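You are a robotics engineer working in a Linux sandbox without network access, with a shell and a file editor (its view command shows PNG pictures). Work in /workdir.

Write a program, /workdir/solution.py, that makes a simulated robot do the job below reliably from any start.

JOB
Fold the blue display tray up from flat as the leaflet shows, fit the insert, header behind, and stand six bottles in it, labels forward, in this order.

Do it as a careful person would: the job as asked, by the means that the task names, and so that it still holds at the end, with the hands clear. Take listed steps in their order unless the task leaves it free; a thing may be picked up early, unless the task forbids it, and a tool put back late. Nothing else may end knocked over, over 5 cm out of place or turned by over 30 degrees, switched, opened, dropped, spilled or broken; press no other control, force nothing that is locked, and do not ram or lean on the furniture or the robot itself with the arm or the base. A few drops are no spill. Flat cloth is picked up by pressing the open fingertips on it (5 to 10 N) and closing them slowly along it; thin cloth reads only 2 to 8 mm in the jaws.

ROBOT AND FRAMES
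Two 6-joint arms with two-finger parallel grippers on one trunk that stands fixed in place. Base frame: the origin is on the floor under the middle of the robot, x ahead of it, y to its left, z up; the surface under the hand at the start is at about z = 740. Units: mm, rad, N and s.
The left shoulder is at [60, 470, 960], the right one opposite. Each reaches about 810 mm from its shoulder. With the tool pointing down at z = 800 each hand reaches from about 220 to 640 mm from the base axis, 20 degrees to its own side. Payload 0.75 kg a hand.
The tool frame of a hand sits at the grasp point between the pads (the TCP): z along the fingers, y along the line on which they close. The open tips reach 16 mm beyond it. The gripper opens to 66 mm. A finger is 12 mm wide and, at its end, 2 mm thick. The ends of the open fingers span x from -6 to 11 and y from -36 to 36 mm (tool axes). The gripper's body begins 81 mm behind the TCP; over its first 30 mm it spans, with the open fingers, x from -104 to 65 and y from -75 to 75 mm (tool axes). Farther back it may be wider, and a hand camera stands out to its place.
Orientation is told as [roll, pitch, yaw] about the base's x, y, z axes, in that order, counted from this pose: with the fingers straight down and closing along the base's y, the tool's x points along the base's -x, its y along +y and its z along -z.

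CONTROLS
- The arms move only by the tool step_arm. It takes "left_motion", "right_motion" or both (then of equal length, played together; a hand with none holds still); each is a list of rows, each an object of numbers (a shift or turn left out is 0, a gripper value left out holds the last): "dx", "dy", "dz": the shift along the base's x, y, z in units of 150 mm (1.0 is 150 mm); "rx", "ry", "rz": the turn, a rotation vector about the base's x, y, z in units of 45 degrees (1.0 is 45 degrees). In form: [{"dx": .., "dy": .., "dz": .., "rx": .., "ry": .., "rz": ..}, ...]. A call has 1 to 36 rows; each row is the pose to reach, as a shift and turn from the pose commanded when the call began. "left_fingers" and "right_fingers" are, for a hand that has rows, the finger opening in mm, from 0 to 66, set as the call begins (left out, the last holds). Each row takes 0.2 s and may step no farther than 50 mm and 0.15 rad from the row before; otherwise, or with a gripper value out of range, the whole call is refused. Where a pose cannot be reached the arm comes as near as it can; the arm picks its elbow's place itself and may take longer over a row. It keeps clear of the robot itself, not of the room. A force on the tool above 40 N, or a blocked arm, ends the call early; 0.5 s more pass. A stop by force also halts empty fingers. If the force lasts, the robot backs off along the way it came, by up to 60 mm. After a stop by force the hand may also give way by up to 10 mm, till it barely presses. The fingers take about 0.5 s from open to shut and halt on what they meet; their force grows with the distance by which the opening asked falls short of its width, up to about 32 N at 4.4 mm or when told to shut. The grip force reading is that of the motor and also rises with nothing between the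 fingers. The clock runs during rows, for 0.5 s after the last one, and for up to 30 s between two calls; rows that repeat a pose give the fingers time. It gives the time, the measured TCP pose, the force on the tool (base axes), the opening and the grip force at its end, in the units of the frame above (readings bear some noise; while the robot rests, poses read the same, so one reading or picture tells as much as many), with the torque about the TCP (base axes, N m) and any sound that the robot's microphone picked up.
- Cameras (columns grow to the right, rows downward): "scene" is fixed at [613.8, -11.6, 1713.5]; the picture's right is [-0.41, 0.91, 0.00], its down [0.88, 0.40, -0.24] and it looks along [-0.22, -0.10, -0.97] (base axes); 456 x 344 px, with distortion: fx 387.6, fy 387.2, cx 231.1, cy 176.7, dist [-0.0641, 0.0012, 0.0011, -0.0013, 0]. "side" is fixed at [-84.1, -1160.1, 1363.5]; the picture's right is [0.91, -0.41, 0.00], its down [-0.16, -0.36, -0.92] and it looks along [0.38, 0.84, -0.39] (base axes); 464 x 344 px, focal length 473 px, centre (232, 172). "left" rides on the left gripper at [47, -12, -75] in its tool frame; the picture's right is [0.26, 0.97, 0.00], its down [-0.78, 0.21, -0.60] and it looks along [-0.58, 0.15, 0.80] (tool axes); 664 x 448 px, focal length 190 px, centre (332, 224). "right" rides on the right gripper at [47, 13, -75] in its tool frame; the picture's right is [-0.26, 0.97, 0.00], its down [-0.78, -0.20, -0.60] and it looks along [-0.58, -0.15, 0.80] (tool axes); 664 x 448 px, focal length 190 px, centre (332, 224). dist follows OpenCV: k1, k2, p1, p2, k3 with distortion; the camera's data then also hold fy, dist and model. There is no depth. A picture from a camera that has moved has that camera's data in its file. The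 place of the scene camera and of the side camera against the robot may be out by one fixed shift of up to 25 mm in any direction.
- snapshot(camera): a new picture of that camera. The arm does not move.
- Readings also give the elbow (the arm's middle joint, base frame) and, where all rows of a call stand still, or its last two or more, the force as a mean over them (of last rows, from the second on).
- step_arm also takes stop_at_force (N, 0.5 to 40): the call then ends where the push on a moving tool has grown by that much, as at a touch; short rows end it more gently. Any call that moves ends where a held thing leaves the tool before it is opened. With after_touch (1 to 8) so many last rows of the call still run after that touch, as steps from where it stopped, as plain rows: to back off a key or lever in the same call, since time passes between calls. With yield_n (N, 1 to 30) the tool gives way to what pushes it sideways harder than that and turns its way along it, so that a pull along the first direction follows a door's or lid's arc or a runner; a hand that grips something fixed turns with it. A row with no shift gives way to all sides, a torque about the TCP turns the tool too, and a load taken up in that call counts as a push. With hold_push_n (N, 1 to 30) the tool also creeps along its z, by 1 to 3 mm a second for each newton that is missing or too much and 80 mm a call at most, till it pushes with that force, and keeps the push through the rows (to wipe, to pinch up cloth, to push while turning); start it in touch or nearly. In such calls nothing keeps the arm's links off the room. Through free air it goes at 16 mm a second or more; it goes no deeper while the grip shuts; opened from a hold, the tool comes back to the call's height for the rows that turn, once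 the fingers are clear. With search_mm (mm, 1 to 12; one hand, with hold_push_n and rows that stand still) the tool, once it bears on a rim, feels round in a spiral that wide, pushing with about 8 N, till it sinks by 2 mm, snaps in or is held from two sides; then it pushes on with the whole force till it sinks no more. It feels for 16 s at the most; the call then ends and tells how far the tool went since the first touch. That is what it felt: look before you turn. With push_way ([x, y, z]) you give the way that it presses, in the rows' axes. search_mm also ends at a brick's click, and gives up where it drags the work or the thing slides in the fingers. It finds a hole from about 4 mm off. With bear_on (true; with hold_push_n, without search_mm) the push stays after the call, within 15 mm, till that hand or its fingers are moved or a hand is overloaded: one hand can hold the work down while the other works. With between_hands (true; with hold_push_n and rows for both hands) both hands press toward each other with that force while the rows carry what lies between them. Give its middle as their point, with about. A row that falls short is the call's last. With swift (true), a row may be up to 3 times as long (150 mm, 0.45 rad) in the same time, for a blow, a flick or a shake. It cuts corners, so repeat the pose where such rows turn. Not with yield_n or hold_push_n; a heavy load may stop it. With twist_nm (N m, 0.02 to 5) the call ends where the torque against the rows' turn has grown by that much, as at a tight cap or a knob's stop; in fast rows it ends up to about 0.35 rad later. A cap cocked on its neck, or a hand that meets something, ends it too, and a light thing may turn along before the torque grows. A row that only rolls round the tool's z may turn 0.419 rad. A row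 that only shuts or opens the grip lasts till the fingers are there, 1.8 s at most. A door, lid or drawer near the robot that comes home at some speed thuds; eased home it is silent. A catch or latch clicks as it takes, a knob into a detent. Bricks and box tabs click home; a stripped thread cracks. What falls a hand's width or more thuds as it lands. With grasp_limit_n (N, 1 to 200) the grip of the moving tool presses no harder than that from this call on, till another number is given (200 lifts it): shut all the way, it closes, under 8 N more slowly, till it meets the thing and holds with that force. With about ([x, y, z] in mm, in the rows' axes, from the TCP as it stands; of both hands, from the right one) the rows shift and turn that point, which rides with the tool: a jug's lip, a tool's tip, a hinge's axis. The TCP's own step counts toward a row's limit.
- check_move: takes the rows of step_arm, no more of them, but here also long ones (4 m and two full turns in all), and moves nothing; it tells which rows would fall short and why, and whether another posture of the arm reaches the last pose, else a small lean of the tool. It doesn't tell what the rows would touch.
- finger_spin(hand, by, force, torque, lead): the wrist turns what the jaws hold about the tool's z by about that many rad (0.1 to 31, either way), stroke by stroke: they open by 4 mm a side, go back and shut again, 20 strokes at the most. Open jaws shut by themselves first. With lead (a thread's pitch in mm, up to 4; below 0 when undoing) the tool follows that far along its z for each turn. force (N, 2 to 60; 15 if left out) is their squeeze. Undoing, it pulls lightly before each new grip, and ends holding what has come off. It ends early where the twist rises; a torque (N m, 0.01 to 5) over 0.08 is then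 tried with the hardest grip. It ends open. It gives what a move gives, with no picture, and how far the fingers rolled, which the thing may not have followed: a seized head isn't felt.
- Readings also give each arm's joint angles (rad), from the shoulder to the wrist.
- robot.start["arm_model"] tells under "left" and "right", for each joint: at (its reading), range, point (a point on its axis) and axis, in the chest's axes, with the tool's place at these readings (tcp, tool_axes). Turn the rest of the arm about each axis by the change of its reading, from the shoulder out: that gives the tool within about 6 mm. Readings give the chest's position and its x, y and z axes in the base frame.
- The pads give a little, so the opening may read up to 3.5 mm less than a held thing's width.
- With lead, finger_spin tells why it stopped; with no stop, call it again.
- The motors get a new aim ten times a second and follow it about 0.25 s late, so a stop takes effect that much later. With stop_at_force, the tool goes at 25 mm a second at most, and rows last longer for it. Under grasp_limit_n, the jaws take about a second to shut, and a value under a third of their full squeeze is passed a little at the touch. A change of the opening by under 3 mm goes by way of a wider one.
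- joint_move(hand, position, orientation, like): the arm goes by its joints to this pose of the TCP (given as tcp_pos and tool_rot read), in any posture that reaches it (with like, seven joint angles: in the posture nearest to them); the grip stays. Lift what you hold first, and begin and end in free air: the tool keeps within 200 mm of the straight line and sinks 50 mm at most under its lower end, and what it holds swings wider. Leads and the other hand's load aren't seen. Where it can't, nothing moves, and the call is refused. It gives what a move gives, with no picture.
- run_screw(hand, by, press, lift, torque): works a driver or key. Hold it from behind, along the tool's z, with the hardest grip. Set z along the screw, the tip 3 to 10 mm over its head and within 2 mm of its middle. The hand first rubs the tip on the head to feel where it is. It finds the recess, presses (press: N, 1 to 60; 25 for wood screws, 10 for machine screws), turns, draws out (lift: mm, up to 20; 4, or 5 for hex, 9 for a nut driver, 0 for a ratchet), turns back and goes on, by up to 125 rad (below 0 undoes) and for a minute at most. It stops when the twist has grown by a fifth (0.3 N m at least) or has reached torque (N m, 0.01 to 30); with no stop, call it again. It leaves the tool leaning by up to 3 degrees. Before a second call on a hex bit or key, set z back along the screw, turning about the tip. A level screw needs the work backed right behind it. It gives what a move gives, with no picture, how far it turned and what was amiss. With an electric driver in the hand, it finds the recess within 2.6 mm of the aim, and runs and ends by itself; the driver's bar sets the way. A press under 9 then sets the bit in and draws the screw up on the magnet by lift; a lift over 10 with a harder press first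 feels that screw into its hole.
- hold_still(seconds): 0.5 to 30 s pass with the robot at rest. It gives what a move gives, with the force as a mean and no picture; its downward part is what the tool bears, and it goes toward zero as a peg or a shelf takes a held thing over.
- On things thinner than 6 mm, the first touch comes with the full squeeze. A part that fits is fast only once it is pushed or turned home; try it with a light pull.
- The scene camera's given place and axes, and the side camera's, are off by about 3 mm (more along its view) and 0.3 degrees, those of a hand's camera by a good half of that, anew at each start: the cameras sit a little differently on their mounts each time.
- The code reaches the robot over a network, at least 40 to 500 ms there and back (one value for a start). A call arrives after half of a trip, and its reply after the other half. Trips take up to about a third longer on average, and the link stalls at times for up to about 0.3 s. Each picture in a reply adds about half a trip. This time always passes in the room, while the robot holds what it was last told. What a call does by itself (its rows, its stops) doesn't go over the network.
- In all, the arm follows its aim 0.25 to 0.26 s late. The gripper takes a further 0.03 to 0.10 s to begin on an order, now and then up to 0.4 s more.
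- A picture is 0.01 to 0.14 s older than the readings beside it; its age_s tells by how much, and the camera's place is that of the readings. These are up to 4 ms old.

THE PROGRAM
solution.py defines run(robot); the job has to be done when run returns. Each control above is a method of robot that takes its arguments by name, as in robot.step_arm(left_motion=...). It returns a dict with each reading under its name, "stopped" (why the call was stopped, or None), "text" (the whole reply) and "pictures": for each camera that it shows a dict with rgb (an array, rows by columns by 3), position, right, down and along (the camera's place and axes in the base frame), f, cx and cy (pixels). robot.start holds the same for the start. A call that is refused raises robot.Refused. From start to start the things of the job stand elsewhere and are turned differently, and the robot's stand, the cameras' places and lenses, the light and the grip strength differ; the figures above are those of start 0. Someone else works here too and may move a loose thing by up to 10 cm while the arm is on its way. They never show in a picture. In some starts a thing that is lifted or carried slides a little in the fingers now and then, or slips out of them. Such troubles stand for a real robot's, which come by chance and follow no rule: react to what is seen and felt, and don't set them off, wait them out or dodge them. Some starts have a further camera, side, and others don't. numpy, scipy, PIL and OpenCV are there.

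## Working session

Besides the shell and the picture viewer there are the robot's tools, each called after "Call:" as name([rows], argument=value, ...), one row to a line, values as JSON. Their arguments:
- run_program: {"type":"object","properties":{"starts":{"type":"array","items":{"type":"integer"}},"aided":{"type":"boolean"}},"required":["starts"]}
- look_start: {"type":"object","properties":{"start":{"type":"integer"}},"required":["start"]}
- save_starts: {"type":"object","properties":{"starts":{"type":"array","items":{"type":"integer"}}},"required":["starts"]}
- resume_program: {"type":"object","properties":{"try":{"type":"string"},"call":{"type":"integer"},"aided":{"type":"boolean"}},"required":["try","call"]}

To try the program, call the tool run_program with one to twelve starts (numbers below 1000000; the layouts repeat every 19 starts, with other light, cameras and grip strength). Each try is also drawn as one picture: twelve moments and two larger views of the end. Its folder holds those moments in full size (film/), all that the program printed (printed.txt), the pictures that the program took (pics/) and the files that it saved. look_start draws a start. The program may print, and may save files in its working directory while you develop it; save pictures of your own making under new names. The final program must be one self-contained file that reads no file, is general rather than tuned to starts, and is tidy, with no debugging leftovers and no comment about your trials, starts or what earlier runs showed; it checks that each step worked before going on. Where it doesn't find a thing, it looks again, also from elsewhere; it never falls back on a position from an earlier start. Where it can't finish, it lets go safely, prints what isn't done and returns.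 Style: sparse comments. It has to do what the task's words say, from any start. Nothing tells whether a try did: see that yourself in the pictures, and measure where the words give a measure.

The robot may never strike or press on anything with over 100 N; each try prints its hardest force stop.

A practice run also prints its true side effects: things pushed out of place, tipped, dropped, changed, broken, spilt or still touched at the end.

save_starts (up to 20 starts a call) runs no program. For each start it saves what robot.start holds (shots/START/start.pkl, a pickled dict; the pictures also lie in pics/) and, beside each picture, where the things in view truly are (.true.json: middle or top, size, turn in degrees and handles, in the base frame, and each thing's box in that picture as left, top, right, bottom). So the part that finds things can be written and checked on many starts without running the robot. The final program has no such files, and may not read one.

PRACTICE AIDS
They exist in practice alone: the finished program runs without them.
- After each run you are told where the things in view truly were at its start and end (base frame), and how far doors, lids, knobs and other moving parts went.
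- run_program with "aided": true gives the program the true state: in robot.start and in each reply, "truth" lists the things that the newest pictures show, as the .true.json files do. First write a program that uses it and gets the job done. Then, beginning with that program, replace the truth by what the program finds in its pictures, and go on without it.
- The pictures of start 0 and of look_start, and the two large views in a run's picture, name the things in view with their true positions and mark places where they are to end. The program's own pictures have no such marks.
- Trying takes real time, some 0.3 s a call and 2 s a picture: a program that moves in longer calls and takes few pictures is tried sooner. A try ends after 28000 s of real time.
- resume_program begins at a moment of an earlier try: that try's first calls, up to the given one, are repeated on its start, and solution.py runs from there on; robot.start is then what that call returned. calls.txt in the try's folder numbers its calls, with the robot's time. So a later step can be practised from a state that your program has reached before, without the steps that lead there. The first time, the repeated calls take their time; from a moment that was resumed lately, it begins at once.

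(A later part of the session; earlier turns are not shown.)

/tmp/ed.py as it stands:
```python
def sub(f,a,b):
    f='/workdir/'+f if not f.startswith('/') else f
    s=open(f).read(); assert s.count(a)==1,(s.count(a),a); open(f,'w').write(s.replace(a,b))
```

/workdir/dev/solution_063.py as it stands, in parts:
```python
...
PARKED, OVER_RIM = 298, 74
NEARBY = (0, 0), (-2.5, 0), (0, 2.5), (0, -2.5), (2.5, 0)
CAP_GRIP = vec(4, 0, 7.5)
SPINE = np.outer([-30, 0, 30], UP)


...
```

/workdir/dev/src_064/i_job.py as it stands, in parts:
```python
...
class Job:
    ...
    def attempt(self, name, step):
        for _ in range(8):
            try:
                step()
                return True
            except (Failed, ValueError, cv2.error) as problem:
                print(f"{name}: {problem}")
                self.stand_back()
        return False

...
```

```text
truly, at the end (base frame, mm): blue display tray middle [352.0, 35.0, 741.0], turned -90.0 degrees; white display insert middle [353.0, 35.0, 879.0], turned -90.0 degrees; syrup bottle middle [557.0, 322.0, 788.0], turned -52.0 degrees; syrup bottle middle [316.0, 322.0, 788.0], turned -122.0 degrees; syrup bottle middle [497.0, 321.0, 788.0], turned -88.0 degrees; syrup bottle middle [435.0, 323.0, 788.0], turned 18.0 degrees; syrup bottle middle [377.0, 322.0, 788.0], turned -137.0 degrees; syrup bottle middle [616.0, 320.0, 788.0], turned -168.0 degrees; blue display tray back wall middle [412.0, 35.0, 765.0], turned to 86.9 degrees (shut 90.0, open 0.0); blue display tray right wall top middle [352.0, -54.0, 788.0], turned to 89.2 degrees (shut 90.0, open 0.0); blue display tray left wall top middle [352.0, 124.0, 788.0], turned to 88.5 degrees (shut 90.0, open 0.0); blue display tray right back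 ear middle [386.0, -54.0, 764.0], turned to 89.5 degrees (shut 90.0, open 0.0); blue display tray right inner wall middle [352.0, -51.0, 765.0], turned to 91.3 degrees (shut 90.0, open 0.0); blue display tray right outer wall middle [352.0, -56.0, 765.0], turned to 89.4 degrees (shut 90.0, open 0.0); blue display tray left back ear middle [387.0, 124.0, 764.0], turned to 89.5 degrees (shut 90.0, open 0.0); blue display tray left inner wall middle [352.0, 121.0, 765.0], turned to 91.5 degrees (shut 90.0, open 0.0)
truly, parts that move: blue display tray front wall turns from 90 (shut) to 0 (open) degrees: -0 at the start, -0 to 144.3 on the way, 88.3 at the end; blue display tray left front ear turns from 90 (shut) to 0 (open) degrees: -0 at the start, -7 to 144.3 on the way, 89.5 at the end; blue display tray left inner wall turns from 90 (shut) to 0 (open) degrees: -0 at the start, -0.9 to 109.4 on the way, 91.5 at the end; blue display tray left outer wall turns from 90 (shut) to 0 (open) degrees: 0 at the start, -0.2 to 90.6 on the way, 89.4 at the end; blue display tray right front ear turns from 90 (shut) to 0 (open) degrees: 0 at the start, -7 to 144.4 on the way, 89.5 at the end; blue display tray left wall top turns from 90 (shut) to 0 (open) degrees: -0 at the start, -0.1 to 103.9 on the way, 88.5 at the end; blue display tray right outer wall turns from 90 (shut) to 0 (open) degrees: 0 at the start, 0 to 90.6 on the way, 89.4 at the end; blue display tray back wall turns from 90 (shut) to 0 (open) degrees: -0 at the start, -0 to 145.9 on the way, 86.9 at the end
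the left end: the left end sprang open
the left end: the left end sprang open
Traceback (most recent call last):
  File "solution.py", line 2143, in run
    while steps and job.attempt(*steps[0]):
                    ~~~~~~~~~~~^^^^^^^^^^^
  File "solution.py", line 2116, in attempt
    step()
    ~~~~^^
  File "solution.py", line 2079, in fit_insert
    insert.fit(level(*[folder.tray[name] for name in PLACE], CARD))
    ~~~~~~~~~~^^^^^^^^^^^^^^^^^^^^^^^^^^^^^^^^^^^^^^^^^^^^^^^^^^^^^
  File "solution.py", line 1947, in fit
    for dx, dy in NEARBY:
                  ^^^^^^
NameError: name 'NEARBY' is not defined

start 415: the program crashed; ended at 1098 s after 516 calls; force stops 1, the hardest at 40 N; side effects: dp insert is still touched; picture: runs/071_start415/film.png
truly, at the start (base frame, mm): blue display tray middle [386.0, -89.0, 741.0], turned -63.0 degrees; white display insert middle [519.0, -393.0, 802.0], turned 1.0 degrees; syrup bottle middle [334.0, 193.0, 788.0], turned -135.0 degrees; syrup bottle middle [281.0, 299.0, 788.0], turned 177.0 degrees; syrup bottle middle [402.0, 214.0, 788.0], turned -86.0 degrees; syrup bottle middle [400.0, 314.0, 788.0], turned 137.0 degrees; syrup bottle middle [514.0, 204.0, 788.0], turned -142.0 degrees; syrup bottle middle [507.0, 274.0, 788.0], turned -151.0 degrees; blue display tray left inner wall middle [311.0, 59.0, 741.0], turned to -0.0 degrees (shut 90.0, open 0.0); blue display tray left back ear middle [407.0, 49.0, 741.0], turned to 0.0 degrees (shut 90.0, open 0.0); blue display tray left wall top middle [323.0, 36.0, 741.0], turned to -0.0 degrees (shut 90.0, open 0.0); blue display tray left front ear middle [263.0, -23.0, 741.0], turned to -0.0 degrees (shut 90.0, open 0.0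); blue display tray front wall middle [312.0, -126.0, 741.0], turned to -0.0 degrees (shut 90.0, open 0.0); blue display tray left outer wall middle [334.0, 13.0, 741.0], turned to 0.0 degrees (shut 90.0, open 0.0); blue display tray back wall middle [459.0, -52.0, 741.0], turned to -0.0 degrees (shut 90.0, open 0.0); blue display tray right front ear middle [365.0, -227.0, 741.0], turned to 0.0 degrees (shut 90.0, open 0.0)
truly, at the end (base frame, mm): blue display tray middle [349.0, 42.0, 741.0], turned -89.0 degrees; white display insert middle [349.0, 42.0, 877.0], turned -90.0 degrees; syrup bottle middle [342.0, 381.0, 788.0], turned -135.0 degrees; syrup bottle middle [281.0, 299.0, 788.0], turned 177.0 degrees; syrup bottle middle [554.0, 325.0, 788.0], turned -86.0 degrees; syrup bottle middle [400.0, 314.0, 788.0], turned 137.0 degrees; syrup bottle middle [613.0, 328.0, 788.0], turned -143.0 degrees; syrup bottle middle [492.0, 325.0, 788.0], turned -149.0 degrees; blue display tray back wall middle [409.0, 43.0, 765.0], turned to 86.2 degrees (shut 90.0, open 0.0); blue display tray right wall top middle [350.0, -46.0, 788.0], turned to 88.9 degrees (shut 90.0, open 0.0); blue display tray left wall top middle [348.0, 131.0, 788.0], turned to 88.9 degrees (shut 90.0, open 0.0); blue display tray right back ear middle [384.0, -46.0, 765.0], turned to 89.5 degrees (shut 90.0, open 0.0); blue display tray right inner wall middle [350.0, -44.0, 765.0], turned to 91.7 degrees (shut 90.0, open 0.0); blue display tray right outer wall middle [350.0, -49.0, 765.0], turned to 89.4 degrees (shut 90.0, open 0.0); blue display tray left back ear middle [383.0, 131.0, 765.0], turned to 89.5 degrees (shut 90.0, open 0.0); blue display tray left inner wall middle [348.0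, 128.0, 765.0], turned to 91.0 degrees (shut 90.0, open 0.0)
truly, parts that move: blue display tray left inner wall turns from 90 (shut) to 0 (open) degrees: -0 at the start, -0 to 107.7 on the way, 91 at the end; blue display tray left back ear turns from 90 (shut) to 0 (open) degrees: 0 at the start, -9.5 to 145.9 on the way, 89.5 at the end; blue display tray left wall top turns from 90 (shut) to 0 (open) degrees: -0 at the start, -0.1 to 104.1 on the way, 88.9 at the end; blue display tray left front ear turns from 90 (shut) to 0 (open) degrees: -0 at the start, -6.6 to 144.4 on the way, 89.5 at the end; blue display tray front wall turns from 90 (shut) to 0 (open) degrees: -0 at the start, -0 to 144.1 on the way, 88 at the end; blue display tray left outer wall turns from 90 (shut) to 0 (open) degrees: 0 at the start, 0 to 90.6 on the way, 89.4 at the end; blue display tray back wall turns from 90 (shut) to 0 (open) degrees: -0 at the start, -0 to 145.7 on the way, 86.2 at the end; blue display tray right front ear turns from 90 (shut) to 0 (open) degrees: 0 at the start, -6.6 to 145.8 on the way, 89.5 at the end
the front wall: stopped in row 6 (left hand): the force on the tool passed its limit at 40 N (the readings are from after the stop); the commanded pose is now the measured one
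Traceback (most recent call last):
  File "solution.py", line 2143, in run
    while steps and job.attempt(*steps[0]):
                    ~~~~~~~~~~~^^^^^^^^^^^
  File "solution.py", line 2116, in attempt
    step()
    ~~~~^^
  File "solution.py", line 2079, in fit_insert
    insert.fit(level(*[folder.tray[name] for name in PLACE], CARD))
    ~~~~~~~~~~^^^^^^^^^^^^^^^^^^^^^^^^^^^^^^^^^^^^^^^^^^^^^^^^^^^^^
  File "solution.py", line 1947, in fit
    for dx, dy in NEARBY:
                  ^^^^^^
NameError: name 'NEARBY' is not defined

start 416: the program crashed; ended at 949 s after 451 calls; force stops 0; side effects: dp insert is still touched; picture: runs/071_start416/film.png
truly, at the start (base frame, mm): blue display tray middle [403.0, -126.0, 741.0], turned 127.0 degrees; white display insert middle [406.0, -449.0, 802.0], turned 14.0 degrees; syrup bottle middle [503.0, 106.0, 788.0], turned -24.0 degrees; syrup bottle middle [302.0, 221.0, 788.0], turned 63.0 degrees; syrup bottle middle [396.0, 151.0, 788.0], turned -152.0 degrees; syrup bottle middle [373.0, 231.0, 788.0], turned -30.0 degrees; syrup bottle middle [591.0, 171.0, 788.0], turned -86.0 degrees; syrup bottle middle [514.0, 171.0, 788.0], turned -166.0 degrees; blue display tray back wall middle [337.0, -175.0, 741.0], turned to -0.0 degrees (shut 90.0, open 0.0); blue display tray right back ear middle [270.0, -83.0, 741.0], turned to -0.0 degrees (shut 90.0, open 0.0); blue display tray right outer wall middle [334.0, -34.0, 741.0], turned to 0.0 degrees (shut 90.0, open 0.0); blue display tray right wall top middle [319.0, -13.0, 741.0], turned to -0.0 degrees (shut 90.0, open 0.0); blue display tray right inner wall middle [304.0, 7.0, 741.0], turned to -0.0 degrees (shut 90.0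, open 0.0); blue display tray left back ear middle [407.0, -265.0, 741.0], turned to 0.0 degrees (shut 90.0, open 0.0); blue display tray front wall middle [469.0, -76.0, 741.0], turned to -0.0 degrees (shut 90.0, open 0.0); blue display tray left outer wall middle [472.0, -217.0, 741.0], turned to 0.0 degrees (shut 90.0, open 0.0)
truly, at the end (base frame, mm): blue display tray middle [353.0, 32.0, 741.0], turned -90.0 degrees; white display insert middle [356.0, 33.0, 877.0], turned -90.0 degrees; syrup bottle middle [559.0, 322.0, 788.0], turned -24.0 degrees; syrup bottle middle [319.0, 323.0, 788.0], turned 63.0 degrees; syrup bottle middle [440.0, 323.0, 788.0], turned -152.0 degrees; syrup bottle middle [378.0, 324.0, 788.0], turned -30.0 degrees; syrup bottle middle [619.0, 323.0, 788.0], turned -86.0 degrees; syrup bottle middle [496.0, 327.0, 788.0], turned -166.0 degrees; blue display tray back wall middle [412.0, 32.0, 765.0], turned to 88.5 degrees (shut 90.0, open 0.0); blue display tray right wall top middle [353.0, -56.0, 788.0], turned to 88.2 degrees (shut 90.0, open 0.0); blue display tray left wall top middle [354.0, 121.0, 788.0], turned to 90.1 degrees (shut 90.0, open 0.0); blue display tray right back ear middle [386.0, -57.0, 764.0], turned to 89.5 degrees (shut 90.0, open 0.0); blue display tray right inner wall middle [353.0, -54.0, 765.0], turned to 91.5 degrees (shut 90.0, open 0.0); blue display tray right outer wall middle [353.0, -59.0, 765.0], turned to 89.4 degrees (shut 90.0, open 0.0); blue display tray left back ear middle [387.0, 121.0, 764.0], turned to 89.5 degrees (shut 90.0, open 0.0); blue display tray left inner wall middle [354.0, 119.0, 765.0], turned to 90.3 degrees (shut 90.0, open 0.0)
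truly, parts that move: blue display tray back wall turns from 90 (shut) to 0 (open) degrees: -0 at the start, -0 to 144.4 on the way, 88.5 at the end; blue display tray right back ear turns from 90 (shut) to 0 (open) degrees: -0 at the start, -6.9 to 145.3 on the way, 89.5 at the end; blue display tray right outer wall turns from 90 (shut) to 0 (open) degrees: 0 at the start, -0.2 to 90.6 on the way, 89.4 at the end; blue display tray right wall top turns from 90 (shut) to 0 (open) degrees: -0 at the start, -0.1 to 104.3 on the way, 88.2 at the end; blue display tray right inner wall turns from 90 (shut) to 0 (open) degrees: -0 at the start, -0.1 to 106.2 on the way, 91.5 at the end; blue display tray left back ear turns from 90 (shut) to 0 (open) degrees: 0 at the start, -7.1 to 145.3 on the way, 89.5 at the end; blue display tray front wall turns from 90 (shut) to 0 (open) degrees: -0 at the start, -0 to 145.8 on the way, 87.7 at the end; blue display tray left outer wall turns from 90 (shut) to 0 (open) degrees: 0 at the start, 0 to 90.6 on the way, 89.4 at the end
Traceback (most recent call last):
  File "solution.py", line 2143, in run
    while steps and job.attempt(*steps[0]):
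                    ~~~~~~~~~~~^^^^^^^^^^^
  File "solution.py", line 2116, in attempt
    step()
    ~~~~^^
  File "solution.py", line 2079, in fit_insert
    insert.fit(level(*[folder.tray[name] for name in PLACE], CARD))
    ~~~~~~~~~~^^^^^^^^^^^^^^^^^^^^^^^^^^^^^^^^^^^^^^^^^^^^^^^^^^^^^
  File "solution.py", line 1947, in fit
    for dx, dy in NEARBY:
                  ^^^^^^
NameError: name 'NEARBY' is not defined

start 417: the program crashed; ended at 829 s after 418 calls; force stops 0; side effects: dp insert is still touched; picture: runs/071_start417/film.png
truly, at the start (base frame, mm): blue display tray middle [463.0, -83.0, 741.0], turned -119.0 degrees; white display insert middle [674.0, -340.0, 802.0], turned 25.0 degrees; syrup bottle middle [390.0, 133.0, 788.0], turned -84.0 degrees; syrup bottle middle [336.0, 218.0, 788.0], turned 42.0 degrees; syrup bottle middle [464.0, 224.0, 788.0], turned -104.0 degrees; syrup bottle middle [467.0, 339.0, 788.0], turned -17.0 degrees; syrup bottle middle [569.0, 216.0, 788.0], turned -150.0 degrees; syrup bottle middle [593.0, 327.0, 788.0], turned 50.0 degrees; blue display tray right front ear middle [337.0, -143.0, 741.0], turned to -0.0 degrees (shut 90.0, open 0.0); blue display tray front wall middle [391.0, -43.0, 741.0], turned to -0.0 degrees (shut 90.0, open 0.0); blue display tray right outer wall middle [407.0, -183.0, 741.0], turned to 0.0 degrees (shut 90.0, open 0.0); blue display tray right wall top middle [395.0, -206.0, 741.0], turned to -0.0 degrees (shut 90.0, open 0.0); blue display tray right inner wall middle [382.0, -228.0, 741.0], turned to -0.0 degrees (shut 90.0, open 0.0); blue display tray right back ear middle [478.0, -222.0, 741.0], turned to -0.0 degrees (shut 90.0,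 open 0.0); blue display tray back wall middle [535.0, -123.0, 741.0], turned to -0.0 degrees (shut 90.0, open 0.0); blue display tray left front ear middle [448.0, 55.0, 741.0], turned to -0.0 degrees (shut 90.0, open 0.0)
truly, at the end (base frame, mm): blue display tray middle [356.0, 41.0, 741.0], turned -89.0 degrees; white display insert middle [358.0, 42.0, 876.0], turned -89.0 degrees; syrup bottle middle [412.0, 382.0, 788.0], turned -83.0 degrees; syrup bottle middle [322.0, 326.0, 788.0], turned 42.0 degrees; syrup bottle middle [380.0, 327.0, 788.0], turned -103.0 degrees; syrup bottle middle [467.0, 339.0, 788.0], turned -17.0 degrees; syrup bottle middle [590.0, 384.0, 788.0], turned -150.0 degrees; syrup bottle middle [593.0, 327.0, 788.0], turned 50.0 degrees; blue display tray back wall middle [415.0, 42.0, 765.0], turned to 88.5 degrees (shut 90.0, open 0.0); blue display tray right wall top middle [356.0, -48.0, 788.0], turned to 89.0 degrees (shut 90.0, open 0.0); blue display tray left wall top middle [355.0, 130.0, 788.0], turned to 88.4 degrees (shut 90.0, open 0.0); blue display tray right back ear middle [390.0, -47.0, 764.0], turned to 89.5 degrees (shut 90.0, open 0.0); blue display tray right inner wall middle [356.0, -45.0, 765.0], turned to 91.5 degrees (shut 90.0, open 0.0); blue display tray left back ear middle [388.0, 130.0, 764.0], turned to 89.5 degrees (shut 90.0, open 0.0); blue display tray right outer wall middle [356.0, -50.0, 765.0], turned to 89.4 degrees (shut 90.0, open 0.0); blue display tray left inner wall middle [355.0, 127.0, 765.0], turned to 91.6 degrees (shut 90.0, open 0.0)
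truly, parts that move: blue display tray right front ear turns from 90 (shut) to 0 (open) degrees: -0 at the start, -7.1 to 146.1 on the way, 89.5 at the end; blue display tray front wall turns from 90 (shut) to 0 (open) degrees: -0 at the start, -0 to 144.4 on the way, 88.6 at the end; blue display tray right outer wall turns from 90 (shut) to 0 (open) degrees: 0 at the start, 0 to 89.7 on the way, 89.4 at the end; blue display tray right wall top turns from 90 (shut) to 0 (open) degrees: -0 at the start, -0 to 101.2 on the way, 89 at the end; blue display tray right inner wall turns from 90 (shut) to 0 (open) degrees: -0 at the start, -0 to 106.9 on the way, 91.5 at the end; blue display tray right back ear turns from 90 (shut) to 0 (open) degrees: -0 at the start, -10.1 to 144.8 on the way, 89.5 at the end; blue display tray back wall turns from 90 (shut) to 0 (open) degrees: -0 at the start, -0 to 145.9 on the way, 88.5 at the end; blue display tray left front ear turns from 90 (shut) to 0 (open) degrees: -0 at the start, -7.1 to 145.5 on the way, 89.5 at the end
Traceback (most recent call last):
  File "solution.py", line 2143, in run
    while steps and job.attempt(*steps[0]):
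                    ~~~~~~~~~~~^^^^^^^^^^^
  File "solution.py", line 2116, in attempt
    step()
    ~~~~^^
  File "solution.py", line 2079, in fit_insert
    insert.fit(level(*[folder.tray[name] for name in PLACE], CARD))
    ~~~~~~~~~~^^^^^^^^^^^^^^^^^^^^^^^^^^^^^^^^^^^^^^^^^^^^^^^^^^^^^
  File "solution.py", line 1947, in fit
    for dx, dy in NEARBY:
                  ^^^^^^
NameError: name 'NEARBY' is not defined

start 418: the program crashed; ended at 791 s after 387 calls; force stops 0; side effects: dp insert is still touched; picture: runs/071_start418/film.png
truly, at the start (base frame, mm): blue display tray middle [449.0, -164.0, 741.0], turned -97.0 degrees; white display insert middle [513.0, -486.0, 802.0], turned -10.0 degrees; syrup bottle middle [333.0, 90.0, 788.0], turned -47.0 degrees; syrup bottle middle [307.0, 179.0, 788.0], turned -117.0 degrees; syrup bottle middle [365.0, 22.0, 788.0], turned -98.0 degrees; syrup bottle middle [389.0, 241.0, 788.0], turned -47.0 degrees; syrup bottle middle [461.0, 117.0, 788.0], turned -118.0 degrees; syrup bottle middle [585.0, 130.0, 788.0], turned -80.0 degrees; blue display tray front wall middle [367.0, -154.0, 741.0], turned to -0.0 degrees (shut 90.0, open 0.0); blue display tray right front ear middle [355.0, -267.0, 741.0], turned to -0.0 degrees (shut 90.0, open 0.0); blue display tray right outer wall middle [435.0, -278.0, 741.0], turned to 0.0 degrees (shut 90.0, open 0.0); blue display tray right wall top middle [431.0, -303.0, 741.0], turned to -0.0 degrees (shut 90.0, open 0.0); blue display tray right inner wall middle [428.0, -329.0, 741.0], turned to -0.0 degrees (shut 90.0, open 0.0); blue display tray left front ear middle [383.0, -41.0, 741.0], turned to -0.0 degrees (shut 90.0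, open 0.0); blue display tray back wall middle [530.0, -174.0, 741.0], turned to -0.0 degrees (shut 90.0, open 0.0); blue display tray right back ear middle [515.0, -287.0, 741.0], turned to -0.0 degrees (shut 90.0, open 0.0)
truly, at the end (base frame, mm): blue display tray middle [355.0, 38.0, 741.0], turned -90.0 degrees; white display insert middle [357.0, 36.0, 875.0], turned -90.0 degrees; syrup bottle middle [502.0, 324.0, 788.0], turned -47.0 degrees; syrup bottle middle [320.0, 323.0, 788.0], turned -117.0 degrees; syrup bottle middle [620.0, 325.0, 788.0], turned -76.0 degrees; syrup bottle middle [380.0, 324.0, 788.0], turned -47.0 degrees; syrup bottle middle [439.0, 324.0, 788.0], turned -119.0 degrees; syrup bottle middle [562.0, 324.0, 788.0], turned -80.0 degrees; blue display tray back wall middle [415.0, 38.0, 765.0], turned to 86.3 degrees (shut 90.0, open 0.0); blue display tray right wall top middle [355.0, -51.0, 788.0], turned to 88.6 degrees (shut 90.0, open 0.0); blue display tray left wall top middle [355.0, 126.0, 788.0], turned to 88.1 degrees (shut 90.0, open 0.0); blue display tray right back ear middle [390.0, -51.0, 765.0], turned to 89.5 degrees (shut 90.0, open 0.0); blue display tray right inner wall middle [355.0, -49.0, 765.0], turned to 91.9 degrees (shut 90.0, open 0.0); blue display tray right outer wall middle [355.0, -53.0, 765.0], turned to 89.4 degrees (shut 90.0, open 0.0); blue display tray left back ear middle [389.0, 126.0, 765.0], turned to 89.5 degrees (shut 90.0, open 0.0); blue display tray left inner wall middle [355.0, 124.0, 765.0], turned to 91.8 degrees (shut 90.0, open 0.0)
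truly, parts that move: blue display tray front wall turns from 90 (shut) to 0 (open) degrees: -0 at the start, -0 to 144.6 on the way, 88.7 at the end; blue display tray right front ear turns from 90 (shut) to 0 (open) degrees: -0 at the start, -7.4 to 144.9 on the way, 89.5 at the end; blue display tray right outer wall turns from 90 (shut) to 0 (open) degrees: 0 at the start, 0 to 90.6 on the way, 89.4 at the end; blue display tray right wall top turns from 90 (shut) to 0 (open) degrees: -0 at the start, -0 to 104.4 on the way, 88.6 at the end; blue display tray right inner wall turns from 90 (shut) to 0 (open) degrees: -0 at the start, -0 to 106.1 on the way, 91.9 at the end; blue display tray left front ear turns from 90 (shut) to 0 (open) degrees: -0 at the start, -7.4 to 143.7 on the way, 89.5 at the end; blue display tray back wall turns from 90 (shut) to 0 (open) degrees: -0 at the start, -0 to 145.8 on the way, 86.3 at the end; blue display tray right back ear turns from 90 (shut) to 0 (open) degrees: -0 at the start, -9.8 to 145.2 on the way, 89.5 at the end
Traceback (most recent call last):
  File "solution.py", line 2143, in run
    while steps and job.attempt(*steps[0]):
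                    ~~~~~~~~~~~^^^^^^^^^^^
  File "solution.py", line 2116, in attempt
    step()
    ~~~~^^
  File "solution.py", line 2079, in fit_insert
    insert.fit(level(*[folder.tray[name] for name in PLACE], CARD))
    ~~~~~~~~~~^^^^^^^^^^^^^^^^^^^^^^^^^^^^^^^^^^^^^^^^^^^^^^^^^^^^^
  File "solution.py", line 1947, in fit
    for dx, dy in NEARBY:
                  ^^^^^^
NameError: name 'NEARBY' is not defined

start 419: the program crashed; ended at 872 s after 436 calls; force stops 0; side effects: dp insert is still touched; picture: runs/071_start419/film.png
truly, at the start (base frame, mm): blue display tray middle [447.0, -121.0, 741.0], turned -140.0 degrees; white display insert middle [419.0, -531.0, 802.0], turned -169.0 degrees; syrup bottle middle [362.0, 156.0, 788.0], turned -33.0 degrees; syrup bottle middle [283.0, 243.0, 788.0], turned 30.0 degrees; syrup bottle middle [585.0, 173.0, 788.0], turned -69.0 degrees; syrup bottle middle [390.0, 253.0, 788.0], turned -1.0 degrees; syrup bottle middle [575.0, 79.0, 788.0], turned -123.0 degrees; syrup bottle middle [553.0, 294.0, 788.0], turned -173.0 degrees; blue display tray right front ear middle [308.0, -134.0, 741.0], turned to -0.0 degrees (shut 90.0, open 0.0); blue display tray front wall middle [394.0, -59.0, 741.0], turned to -0.0 degrees (shut 90.0, open 0.0); blue display tray right outer wall middle [359.0, -196.0, 741.0], turned to 0.0 degrees (shut 90.0, open 0.0); blue display tray right wall top middle [340.0, -212.0, 741.0], turned to -0.0 degrees (shut 90.0, open 0.0); blue display tray right inner wall middle [320.0, -229.0, 741.0], turned to -0.0 degrees (shut 90.0, open 0.0); blue display tray left front ear middle [481.0, 14.0, 741.0], turned to -0.0 degrees (shut 90.0,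 open 0.0); blue display tray right back ear middle [412.0, -257.0, 741.0], turned to -0.0 degrees (shut 90.0, open 0.0); blue display tray back wall middle [500.0, -184.0, 741.0], turned to -0.0 degrees (shut 90.0, open 0.0)
truly, at the end (base frame, mm): blue display tray middle [347.0, 36.0, 741.0], turned -90.0 degrees; white display insert middle [349.0, 35.0, 875.0], turned -90.0 degrees; syrup bottle middle [430.0, 329.0, 788.0], turned -32.0 degrees; syrup bottle middle [309.0, 327.0, 788.0], turned 31.0 degrees; syrup bottle middle [608.0, 327.0, 788.0], turned -69.0 degrees; syrup bottle middle [369.0, 327.0, 788.0], turned -1.0 degrees; syrup bottle middle [489.0, 328.0, 788.0], turned -123.0 degrees; syrup bottle middle [550.0, 327.0, 788.0], turned -173.0 degrees; blue display tray back wall middle [407.0, 36.0, 765.0], turned to 88.1 degrees (shut 90.0, open 0.0); blue display tray right wall top middle [348.0, -53.0, 788.0], turned to 88.7 degrees (shut 90.0, open 0.0); blue display tray left wall top middle [347.0, 125.0, 788.0], turned to 89.0 degrees (shut 90.0, open 0.0); blue display tray right back ear middle [381.0, -53.0, 764.0], turned to 89.5 degrees (shut 90.0, open 0.0); blue display tray right inner wall middle [348.0, -51.0, 765.0], turned to 91.8 degrees (shut 90.0, open 0.0); blue display tray right outer wall middle [348.0, -55.0, 765.0], turned to 89.4 degrees (shut 90.0, open 0.0); blue display tray left back ear middle [381.0, 125.0, 764.0], turned to 89.5 degrees (shut 90.0, open 0.0); blue display tray left inner wall middle [347.0, 122.0, 765.0], turned to 90.9 degrees (shut 90.0, open 0.0)
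truly, parts that move: blue display tray right front ear turns from 90 (shut) to 0 (open) degrees: -0 at the start, -7 to 147.1 on the way, 89.5 at the end; blue display tray front wall turns from 90 (shut) to 0 (open) degrees: -0 at the start, -0 to 144.3 on the way, 88.1 at the end; blue display tray right outer wall turns from 90 (shut) to 0 (open) degrees: 0 at the start, 0 to 90.6 on the way, 89.4 at the end; blue display tray right wall top turns from 90 (shut) to 0 (open) degrees: -0 at the start, -0 to 104.3 on the way, 88.7 at the end; blue display tray right inner wall turns from 90 (shut) to 0 (open) degrees: -0 at the start, -0 to 107.7 on the way, 91.8 at the end; blue display tray left front ear turns from 90 (shut) to 0 (open) degrees: -0 at the start, -7 to 146.9 on the way, 89.5 at the end; blue display tray right back ear turns from 90 (shut) to 0 (open) degrees: -0 at the start, -9.6 to 145.6 on the way, 89.5 at the end; blue display tray back wall turns from 90 (shut) to 0 (open) degrees: -0 at the start, -0 to 145.7 on the way, 88.1 at the end
Traceback (most recent call last):
  File "solution.py", line 2143, in run
    while steps and job.attempt(*steps[0]):
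                    ~~~~~~~~~~~^^^^^^^^^^^
  File "solution.py", line 2116, in attempt
    step()
    ~~~~^^
  File "solution.py", line 2079, in fit_insert
    insert.fit(level(*[folder.tray[name] for name in PLACE], CARD))
    ~~~~~~~~~~^^^^^^^^^^^^^^^^^^^^^^^^^^^^^^^^^^^^^^^^^^^^^^^^^^^^^
  File "solution.py", line 1947, in fit
    for dx, dy in NEARBY:
                  ^^^^^^
NameError: name 'NEARBY' is not defined

start 420: the program crashed; ended at 1189 s after 525 calls; force stops 0; side effects: dp insert is still touched; picture: runs/071_start420/film.png
truly, at the start (base frame, mm): blue display tray middle [374.0, -244.0, 741.0], turned -88.0 degrees; white display insert middle [387.0, -652.0, 802.0], turned 35.0 degrees; syrup bottle middle [293.0, -35.0, 788.0], turned -30.0 degrees; syrup bottle middle [276.0, 55.0, 788.0], turned -134.0 degrees; syrup bottle middle [383.0, 18.0, 788.0], turned -87.0 degrees; syrup bottle middle [382.0, 131.0, 788.0], turned -2.0 degrees; syrup bottle middle [479.0, 1.0, 788.0], turned -113.0 degrees; syrup bottle middle [587.0, 28.0, 788.0], turned -153.0 degrees; blue display tray right outer wall middle [378.0, -359.0, 741.0], turned to 0.0 degrees (shut 90.0, open 0.0); blue display tray right back ear middle [459.0, -355.0, 741.0], turned to 0.0 degrees (shut 90.0, open 0.0); blue display tray right wall top middle [379.0, -385.0, 741.0], turned to -0.0 degrees (shut 90.0, open 0.0); blue display tray back wall middle [456.0, -241.0, 741.0], turned to -0.0 degrees (shut 90.0, open 0.0); blue display tray right inner wall middle [380.0, -410.0, 741.0], turned to -0.0 degrees (shut 90.0, open 0.0); blue display tray right front ear middle [298.0, -361.0, 741.0], turned to 0.0 degrees (shut 90.0, open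 0.0); blue display tray front wall middle [292.0, -247.0, 741.0], turned to -0.0 degrees (shut 90.0, open 0.0); blue display tray left outer wall middle [370.0, -130.0, 741.0], turned to 0.0 degrees (shut 90.0, open 0.0)
truly, at the end (base frame, mm): blue display tray middle [354.0, 40.0, 741.0], turned -89.0 degrees; white display insert middle [352.0, 37.0, 879.0], turned -89.0 degrees; syrup bottle middle [618.0, 324.0, 788.0], turned 1.0 degrees; syrup bottle middle [317.0, 328.0, 788.0], turned -134.0 degrees; syrup bottle middle [438.0, 326.0, 788.0], turned -87.0 degrees; syrup bottle middle [378.0, 324.0, 788.0], turned -3.0 degrees; syrup bottle middle [497.0, 324.0, 788.0], turned -113.0 degrees; syrup bottle middle [557.0, 325.0, 788.0], turned -152.0 degrees; blue display tray back wall middle [414.0, 41.0, 765.0], turned to 86.3 degrees (shut 90.0, open 0.0); blue display tray right wall top middle [355.0, -49.0, 788.0], turned to 88.3 degrees (shut 90.0, open 0.0); blue display tray left wall top middle [352.0, 129.0, 788.0], turned to 88.5 degrees (shut 90.0, open 0.0); blue display tray right back ear middle [390.0, -48.0, 765.0], turned to 89.5 degrees (shut 90.0, open 0.0); blue display tray right inner wall middle [355.0, -47.0, 765.0], turned to 92.2 degrees (shut 90.0, open 0.0); blue display tray right outer wall middle [356.0, -51.0, 765.0], turned to 89.4 degrees (shut 90.0, open 0.0); blue display tray left back ear middle [387.0, 129.0, 765.0], turned to 89.5 degrees (shut 90.0, open 0.0); blue display tray left inner wall middle [352.0, 126.0, 765.0], turned to 91.3 degrees (shut 90.0, open 0.0)
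truly, parts that move: blue display tray right outer wall turns from 90 (shut) to 0 (open) degrees: 0 at the start, 0 to 90.6 on the way, 89.4 at the end; blue display tray right back ear turns from 90 (shut) to 0 (open) degrees: 0 at the start, -12.9 to 145.5 on the way, 89.5 at the end; blue display tray right wall top turns from 90 (shut) to 0 (open) degrees: -0 at the start, -0.1 to 104.4 on the way, 88.3 at the end; blue display tray back wall turns from 90 (shut) to 0 (open) degrees: -0 at the start, -0 to 147.3 on the way, 86.3 at the end; blue display tray right inner wall turns from 90 (shut) to 0 (open) degrees: -0 at the start, -0 to 109 on the way, 92.2 at the end; blue display tray right front ear turns from 90 (shut) to 0 (open) degrees: 0 at the start, -6.7 to 145.6 on the way, 89.5 at the end; blue display tray front wall turns from 90 (shut) to 0 (open) degrees: -0 at the start, -0 to 144 on the way, 87.8 at the end; blue display tray left outer wall turns from 90 (shut) to 0 (open) degrees: 0 at the start, 0 to 90.6 on the way, 89.4 at the end
Traceback (most recent call last):
  File "solution.py", line 2143, in run
    while steps and job.attempt(*steps[0]):
                    ~~~~~~~~~~~^^^^^^^^^^^
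  File "solution.py", line 2116, in attempt
    step()
    ~~~~^^
  File "solution.py", line 2079, in fit_insert
    insert.fit(level(*[folder.tray[name] for name in PLACE], CARD))
    ~~~~~~~~~~^^^^^^^^^^^^^^^^^^^^^^^^^^^^^^^^^^^^^^^^^^^^^^^^^^^^^
  File "solution.py", line 1947, in fit
    for dx, dy in NEARBY:
                  ^^^^^^
NameError: name 'NEARBY' is not defined

start 421: the program crashed; ended at 1021 s after 522 calls; force stops 0; side effects: dp insert is still touched; picture: runs/071_start421/film.png
truly, at the start (base frame, mm): blue display tray middle [487.0, -70.0, 741.0], turned -87.0 degrees; white display insert middle [516.0, -433.0, 802.0], turned 2.0 degrees; syrup bottle middle [324.0, 217.0, 788.0], turned -32.0 degrees; syrup bottle middle [388.0, 225.0, 788.0], turned -173.0 degrees; syrup bottle middle [580.0, 168.0, 788.0], turned -96.0 degrees; syrup bottle middle [357.0, 319.0, 788.0], turned 163.0 degrees; syrup bottle middle [515.0, 201.0, 788.0], turned -149.0 degrees; syrup bottle middle [532.0, 288.0, 788.0], turned 38.0 degrees; blue display tray front wall middle [405.0, -74.0, 741.0], turned to -0.0 degrees (shut 90.0, open 0.0); blue display tray left inner wall middle [479.0, 95.0, 741.0], turned to -0.0 degrees (shut 90.0, open 0.0); blue display tray left front ear middle [401.0, 40.0, 741.0], turned to -0.0 degrees (shut 90.0, open 0.0); blue display tray right front ear middle [411.0, -188.0, 741.0], turned to 0.0 degrees (shut 90.0, open 0.0); blue display tray left wall top middle [480.0, 70.0, 741.0], turned to -0.0 degrees (shut 90.0, open 0.0); blue display tray left outer wall middle [481.0, 44.0, 741.0], turned to 0.0 degrees (shut 90.0, open 0.0); blue display tray right outer wall middle [492.0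, -185.0, 741.0], turned to 0.0 degrees (shut 90.0, open 0.0); blue display tray right wall top middle [493.0, -210.0, 741.0], turned to -0.0 degrees (shut 90.0, open 0.0)
truly, at the end (base frame, mm): blue display tray middle [351.0, 36.0, 741.0], turned -90.0 degrees; white display insert middle [354.0, 35.0, 876.0], turned -90.0 degrees; syrup bottle middle [499.0, 319.0, 788.0], turned -19.0 degrees; syrup bottle middle [439.0, 319.0, 788.0], turned -173.0 degrees; syrup bottle middle [589.0, 373.0, 788.0], turned -96.0 degrees; syrup bottle middle [357.0, 319.0, 788.0], turned 163.0 degrees; syrup bottle middle [618.0, 318.0, 788.0], turned -149.0 degrees; syrup bottle middle [559.0, 320.0, 788.0], turned 38.0 degrees; blue display tray back wall middle [411.0, 36.0, 765.0], turned to 86.1 degrees (shut 90.0, open 0.0); blue display tray right wall top middle [351.0, -53.0, 788.0], turned to 88.1 degrees (shut 90.0, open 0.0); blue display tray left wall top middle [351.0, 125.0, 788.0], turned to 89.3 degrees (shut 90.0, open 0.0); blue display tray right back ear middle [385.0, -53.0, 765.0], turned to 89.5 degrees (shut 90.0, open 0.0); blue display tray right inner wall middle [351.0, -51.0, 765.0], turned to 92.4 degrees (shut 90.0, open 0.0); blue display tray left back ear middle [386.0, 124.0, 765.0], turned to 89.5 degrees (shut 90.0, open 0.0); blue display tray right outer wall middle [351.0, -55.0, 765.0], turned to 89.4 degrees (shut 90.0, open 0.0); blue display tray left inner wall middle [351.0, 122.0, 765.0], turned to 89.8 degrees (shut 90.0, open 0.0)
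truly, parts that move: blue display tray front wall turns from 90 (shut) to 0 (open) degrees: -0 at the start, -0 to 144.7 on the way, 88.2 at the end; blue display tray left inner wall turns from 90 (shut) to 0 (open) degrees: -0 at the start, -0.1 to 108.4 on the way, 89.8 at the end; blue display tray left front ear turns from 90 (shut) to 0 (open) degrees: -0 at the start, -7.5 to 145.1 on the way, 89.5 at the end; blue display tray right front ear turns from 90 (shut) to 0 (open) degrees: 0 at the start, -7.5 to 146.1 on the way, 89.5 at the end; blue display tray left wall top turns from 90 (shut) to 0 (open) degrees: -0 at the start, -0.2 to 103.7 on the way, 89.3 at the end; blue display tray left outer wall turns from 90 (shut) to 0 (open) degrees: 0 at the start, 0 to 90.6 on the way, 89.4 at the end; blue display tray right outer wall turns from 90 (shut) to 0 (open) degrees: 0 at the start, 0 to 90.6 on the way, 89.4 at the end; blue display tray right wall top turns from 90 (shut) to 0 (open) degrees: -0 at the start, -0.1 to 104.2 on the way, 88.1 at the end
Traceback (most recent call last):
  File "solution.py", line 2143, in run
    while steps and job.attempt(*steps[0]):
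                    ~~~~~~~~~~~^^^^^^^^^^^
  File "solution.py", line 2116, in attempt
    step()
    ~~~~^^
  File "solution.py", line 2079, in fit_insert
    insert.fit(level(*[folder.tray[name] for name in PLACE], CARD))
    ~~~~~~~~~~^^^^^^^^^^^^^^^^^^^^^^^^^^^^^^^^^^^^^^^^^^^^^^^^^^^^^
  File "solution.py", line 1947, in fit
    for dx, dy in NEARBY:
                  ^^^^^^
NameError: name 'NEARBY' is not defined

start 422: the program crashed; ended at 829 s after 423 calls; force stops 0; side effects: dp insert is still touched; picture: runs/071_start422/film.png
truly, at the start (base frame, mm): blue display tray middle [424.0, -107.0, 741.0], turned -84.0 degrees; white display insert middle [396.0, -412.0, 802.0], turned 28.0 degrees; syrup bottle middle [298.0, 174.0, 788.0], turned -61.0 degrees; syrup bottle middle [318.0, 247.0, 788.0], turned -152.0 degrees; syrup bottle middle [439.0, 161.0, 788.0], turned -57.0 degrees; syrup bottle middle [381.0, 287.0, 788.0], turned 0.0 degrees; syrup bottle middle [623.0, 112.0, 788.0], turned -94.0 degrees; syrup bottle middle [611.0, 195.0, 788.0], turned -169.0 degrees; blue display tray front wall middle [343.0, -116.0, 741.0], turned to -0.0 degrees (shut 90.0, open 0.0); blue display tray left front ear middle [332.0, -2.0, 741.0], turned to -0.0 degrees (shut 90.0, open 0.0); blue display tray left outer wall middle [412.0, 7.0, 741.0], turned to 0.0 degrees (shut 90.0, open 0.0); blue display tray left wall top middle [409.0, 33.0, 741.0], turned to -0.0 degrees (shut 90.0, open 0.0); blue display tray right front ear middle [357.0, -229.0, 741.0], turned to 0.0 degrees (shut 90.0, open 0.0); blue display tray left inner wall middle [406.0, 58.0, 741.0], turned to -0.0 degrees (shut 90.0, open 0.0); blue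 display tray back wall middle [506.0, -98.0, 741.0], turned to -0.0 degrees (shut 90.0, open 0.0); blue display tray right outer wall middle [437.0, -220.0, 741.0], turned to 0.0 degrees (shut 90.0, open 0.0)
truly, at the end (base frame, mm): blue display tray middle [351.0, 42.0, 741.0], turned -89.0 degrees; white display insert middle [353.0, 41.0, 875.0], turned -89.0 degrees; syrup bottle middle [434.0, 329.0, 788.0], turned -61.0 degrees; syrup bottle middle [315.0, 330.0, 788.0], turned -152.0 degrees; syrup bottle middle [495.0, 328.0, 788.0], turned -57.0 degrees; syrup bottle middle [374.0, 331.0, 788.0], turned 0.0 degrees; syrup bottle middle [556.0, 331.0, 788.0], turned -93.0 degrees; syrup bottle middle [614.0, 329.0, 788.0], turned -170.0 degrees; blue display tray back wall middle [411.0, 43.0, 765.0], turned to 86.2 degrees (shut 90.0, open 0.0); blue display tray right wall top middle [353.0, -46.0, 788.0], turned to 88.3 degrees (shut 90.0, open 0.0); blue display tray left wall top middle [350.0, 131.0, 788.0], turned to 88.0 degrees (shut 90.0, open 0.0); blue display tray right back ear middle [387.0, -46.0, 765.0], turned to 89.5 degrees (shut 90.0, open 0.0); blue display tray right inner wall middle [353.0, -44.0, 765.0], turned to 92.2 degrees (shut 90.0, open 0.0); blue display tray left back ear middle [384.0, 132.0, 765.0], turned to 89.5 degrees (shut 90.0, open 0.0); blue display tray right outer wall middle [353.0, -49.0, 765.0], turned to 89.4 degrees (shut 90.0, open 0.0); blue display tray left inner wall middle [350.0, 129.0, 765.0], turned to 91.9 degrees (shut 90.0, open 0.0)
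truly, parts that move: blue display tray front wall turns from 90 (shut) to 0 (open) degrees: -0 at the start, -0 to 144.6 on the way, 88.1 at the end; blue display tray left front ear turns from 90 (shut) to 0 (open) degrees: -0 at the start, -7.4 to 146 on the way, 89.5 at the end; blue display tray left outer wall turns from 90 (shut) to 0 (open) degrees: 0 at the start, -0.1 to 90.6 on the way, 89.4 at the end; blue display tray left wall top turns from 90 (shut) to 0 (open) degrees: -0 at the start, -0.1 to 104 on the way, 88 at the end; blue display tray right front ear turns from 90 (shut) to 0 (open) degrees: 0 at the start, -7.5 to 145.9 on the way, 89.5 at the end; blue display tray left inner wall turns from 90 (shut) to 0 (open) degrees: -0 at the start, -0 to 107.4 on the way, 91.9 at the end; blue display tray back wall turns from 90 (shut) to 0 (open) degrees: -0 at the start, -0 to 145.9 on the way, 86.2 at the end; blue display tray right outer wall turns from 90 (shut) to 0 (open) degrees: 0 at the start, 0 to 90.6 on the way, 89.4 at the end
Traceback (most recent call last):
  File "solution.py", line 2143, in run
    while steps and job.attempt(*steps[0]):
                    ~~~~~~~~~~~^^^^^^^^^^^
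  File "solution.py", line 2116, in attempt
    step()
    ~~~~^^
  File "solution.py", line 2079, in fit_insert
    insert.fit(level(*[folder.tray[name] for name in PLACE], CARD))
    ~~~~~~~~~~^^^^^^^^^^^^^^^^^^^^^^^^^^^^^^^^^^^^^^^^^^^^^^^^^^^^^
  File "solution.py", line 1947, in fit
    for dx, dy in NEARBY:
                  ^^^^^^
NameError: name 'NEARBY' is not defined

start 423: the program crashed; ended at 1028 s after 452 calls; force stops 0; side effects: dp insert is still touched; picture: runs/071_start423/film.png
truly, at the start (base frame, mm): blue display tray middle [429.0, -68.0, 741.0], turned 117.0 degrees; white display insert middle [364.0, -347.0, 802.0], turned 59.0 degrees; syrup bottle middle [329.0, 148.0, 788.0], turned -84.0 degrees; syrup bottle middle [331.0, 258.0, 788.0], turned -9.0 degrees; syrup bottle middle [412.0, 170.0, 788.0], turned -115.0 degrees; syrup bottle middle [426.0, 268.0, 788.0], turned -26.0 degrees; syrup bottle middle [526.0, 172.0, 788.0], turned -162.0 degrees; syrup bottle middle [616.0, 200.0, 788.0], turned -29.0 degrees; blue display tray back wall middle [355.0, -104.0, 741.0], turned to -0.0 degrees (shut 90.0, open 0.0); blue display tray right inner wall middle [355.0, 81.0, 741.0], turned to -0.0 degrees (shut 90.0, open 0.0); blue display tray right back ear middle [306.0, -2.0, 741.0], turned to -0.0 degrees (shut 90.0, open 0.0); blue display tray right wall top middle [366.0, 58.0, 741.0], turned to -0.0 degrees (shut 90.0, open 0.0); blue display tray right outer wall middle [378.0, 35.0, 741.0], turned to 0.0 degrees (shut 90.0, open 0.0); blue display tray right front ear middle [450.0, 70.0, 741.0], turned to -0.0 degrees (shut 90.0, open 0.0); blue display tray left back ear middle [408.0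, -206.0, 741.0], turned to 0.0 degrees (shut 90.0, open 0.0); blue display tray left outer wall middle [480.0, -170.0, 741.0], turned to 0.0 degrees (shut 90.0, open 0.0)
truly, at the end (base frame, mm): blue display tray middle [358.0, 33.0, 741.0], turned -91.0 degrees; white display insert middle [359.0, 33.0, 876.0], turned -90.0 degrees; syrup bottle middle [567.0, 315.0, 788.0], turned -85.0 degrees; syrup bottle middle [325.0, 321.0, 788.0], turned -9.0 degrees; syrup bottle middle [386.0, 319.0, 788.0], turned -115.0 degrees; syrup bottle middle [447.0, 319.0, 788.0], turned -26.0 degrees; syrup bottle middle [506.0, 316.0, 788.0], turned -162.0 degrees; syrup bottle middle [625.0, 314.0, 788.0], turned -29.0 degrees; blue display tray back wall middle [417.0, 32.0, 765.0], turned to 88.7 degrees (shut 90.0, open 0.0); blue display tray right wall top middle [357.0, -56.0, 788.0], turned to 88.4 degrees (shut 90.0, open 0.0); blue display tray left wall top middle [359.0, 122.0, 788.0], turned to 89.5 degrees (shut 90.0, open 0.0); blue display tray right back ear middle [390.0, -56.0, 764.0], turned to 89.5 degrees (shut 90.0, open 0.0); blue display tray right inner wall middle [357.0, -53.0, 765.0], turned to 91.3 degrees (shut 90.0, open 0.0); blue display tray right outer wall middle [356.0, -58.0, 765.0], turned to 89.4 degrees (shut 90.0, open 0.0); blue display tray left back ear middle [393.0, 121.0, 764.0], turned to 89.5 degrees (shut 90.0, open 0.0); blue display tray left inner wall middle [359.0, 119.0, 765.0], turned to 90.8 degrees (shut 90.0, open 0.0)
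truly, parts that move: blue display tray back wall turns from 90 (shut) to 0 (open) degrees: -0 at the start, -0 to 144.7 on the way, 88.7 at the end; blue display tray right inner wall turns from 90 (shut) to 0 (open) degrees: -0 at the start, -0 to 108.2 on the way, 91.3 at the end; blue display tray right back ear turns from 90 (shut) to 0 (open) degrees: -0 at the start, -7.7 to 144.9 on the way, 89.5 at the end; blue display tray right wall top turns from 90 (shut) to 0 (open) degrees: -0 at the start, -0.1 to 103.9 on the way, 88.4 at the end; blue display tray right outer wall turns from 90 (shut) to 0 (open) degrees: 0 at the start, 0 to 90.6 on the way, 89.4 at the end; blue display tray right front ear turns from 90 (shut) to 0 (open) degrees: -0 at the start, -11.1 to 145.2 on the way, 89.5 at the end; blue display tray left back ear turns from 90 (shut) to 0 (open) degrees: 0 at the start, -7.7 to 145.8 on the way, 89.5 at the end; blue display tray left outer wall turns from 90 (shut) to 0 (open) degrees: 0 at the start, 0 to 90.6 on the way, 89.4 at the end
Traceback (most recent call last):
  File "solution.py", line 2143, in run
    while steps and job.attempt(*steps[0]):
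                    ~~~~~~~~~~~^^^^^^^^^^^
  File "solution.py", line 2116, in attempt
    step()
    ~~~~^^
  File "solution.py", line 2079, in fit_insert
    insert.fit(level(*[folder.tray[name] for name in PLACE], CARD))
    ~~~~~~~~~~^^^^^^^^^^^^^^^^^^^^^^^^^^^^^^^^^^^^^^^^^^^^^^^^^^^^^
  File "solution.py", line 1947, in fit
    for dx, dy in NEARBY:
                  ^^^^^^
NameError: name 'NEARBY' is not defined
```

```bash
cd /workdir && sed -n 1,12p src/h_insert.py; grep -n "NEARBY" src/*.py; python3 -c "import pyflakes" 2>&1; python3 -c "import pylint" 2>&1 | tail -1; sed -n '/    def fit(self/,/    def put_back/p' src/h_insert.py
```

```text
# ---------------------------------------------------------------- handling the insert

def level(x, y, yaw, floor=0.0):
    return vec(x, y, TABLE + floor), rz(yaw)


class Insert:
    def __init__(self, rig):
        self.rig, self.hand = rig, rig.right
        self.pose, self.grip = None, None
src/h_insert.py:111:        for dx, dy in NEARBY:
Traceback (most recent call last):
  File "<string>", line 1, in <module>
    import pyflakes
ModuleNotFoundError: No module named 'pyflakes'
ModuleNotFoundError: No module named 'pylint'
    def fit(self, goal):
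        """Lowers the insert into the tray."""
        rig, hand = self.rig, self.hand
        if self.best_grip(goal)[0] < 0.03:
            self.set_aside()
        self.pick(self.best_grip(goal)[1])
        self.carry(level(*(goal[0] + goal[1][:, 0] * 215)[:2], heading(goal[1])), 14)
        self.check_grip()
        self.carry(goal, OVER_RIM)
        self.check_grip()
        centre = -self.grip[0] @ self.grip[1]
        for dx, dy in NEARBY:
            pose = self.holding((goal[0] + goal[1] @ vec(dx, dy, 0), goal[1]))
            rig.move(hand, above(pose, 70), above(pose, 61), learn=True)
            rig.place(hand, *above(pose, 53), centre)
            rig.move(hand, above(pose, 36), step=6)
            log("insert entered", hand.lag(), hand.point(centre) - goal[0])
            if hand.lag() < 5.7:
                return self.release(goal)
            rig.move(hand, above(pose, 60))
        raise Failed("the insert does not go into the tray")

    def put_back(self):
```

```bash
cd /workdir && python3 - <<'E'
import sys; sys.path.insert(0,'/tmp')
from ed import sub
sub('src/h_insert.py','''def level(x, y, yaw, floor=0.0):''','''NEARBY = (0, 0), (-2.5, 0), (0, 2.5), (0, -2.5), (2.5, 0)


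def level(x, y, yaw, floor=0.0):''')
sub('src/i_job.py','except (Failed, ValueError, cv2.error) as problem:','except Exception as problem:')
sub('build',"open('/workdir/solution.py','w')","""import ast,builtins,dis
g={};code=compile(s,'solution.py','exec');exec(code,g)
def walk(c):
    yield c
    for k in c.co_consts:
        if hasattr(k,'co_code'): yield from walk(k)
bad={i.argval for c in walk(code) for i in dis.get_instructions(c) if i.opname=='LOAD_GLOBAL'}-set(g)-set(dir(builtins))
T=list(ast.walk(ast.parse(s)))
known={n.name for n in T if isinstance(n,ast.FunctionDef)}|{n.attr for n in T if isinstance(n,ast.Attribute) and isinstance(n.ctx,ast.Store)}
own={'self','rig','hand','holder','folder','bottles','insert','grip','view','job','match'}
bad|={n.attr for n in T if isinstance(n,ast.Attribute) and getattr(n.value,'id',getattr(n.value,'attr','')) in own}-known
assert not bad,bad
open('/workdir/solution.py','w')""")
E
./build; python3 dev/unused.py; diff dev/solution_063.py solution.py | grep -c '^[<>]'; grep -n "" runs/071_start415/printed.txt | head -3; grep -n -i "stop\|force" runs/071_start415/calls.txt | head
```

```text
2148 lines
unused def run 2143
longest line 146
146
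1:the front wall: stopped in row 6 (left hand): the force on the tool passed its limit at 40 N (the readings are from after the stop); the commanded pose is now the measured one
2:Traceback (most recent call last):
3:  File "<frozen runpy>", line 203, in _run_module_as_main
```

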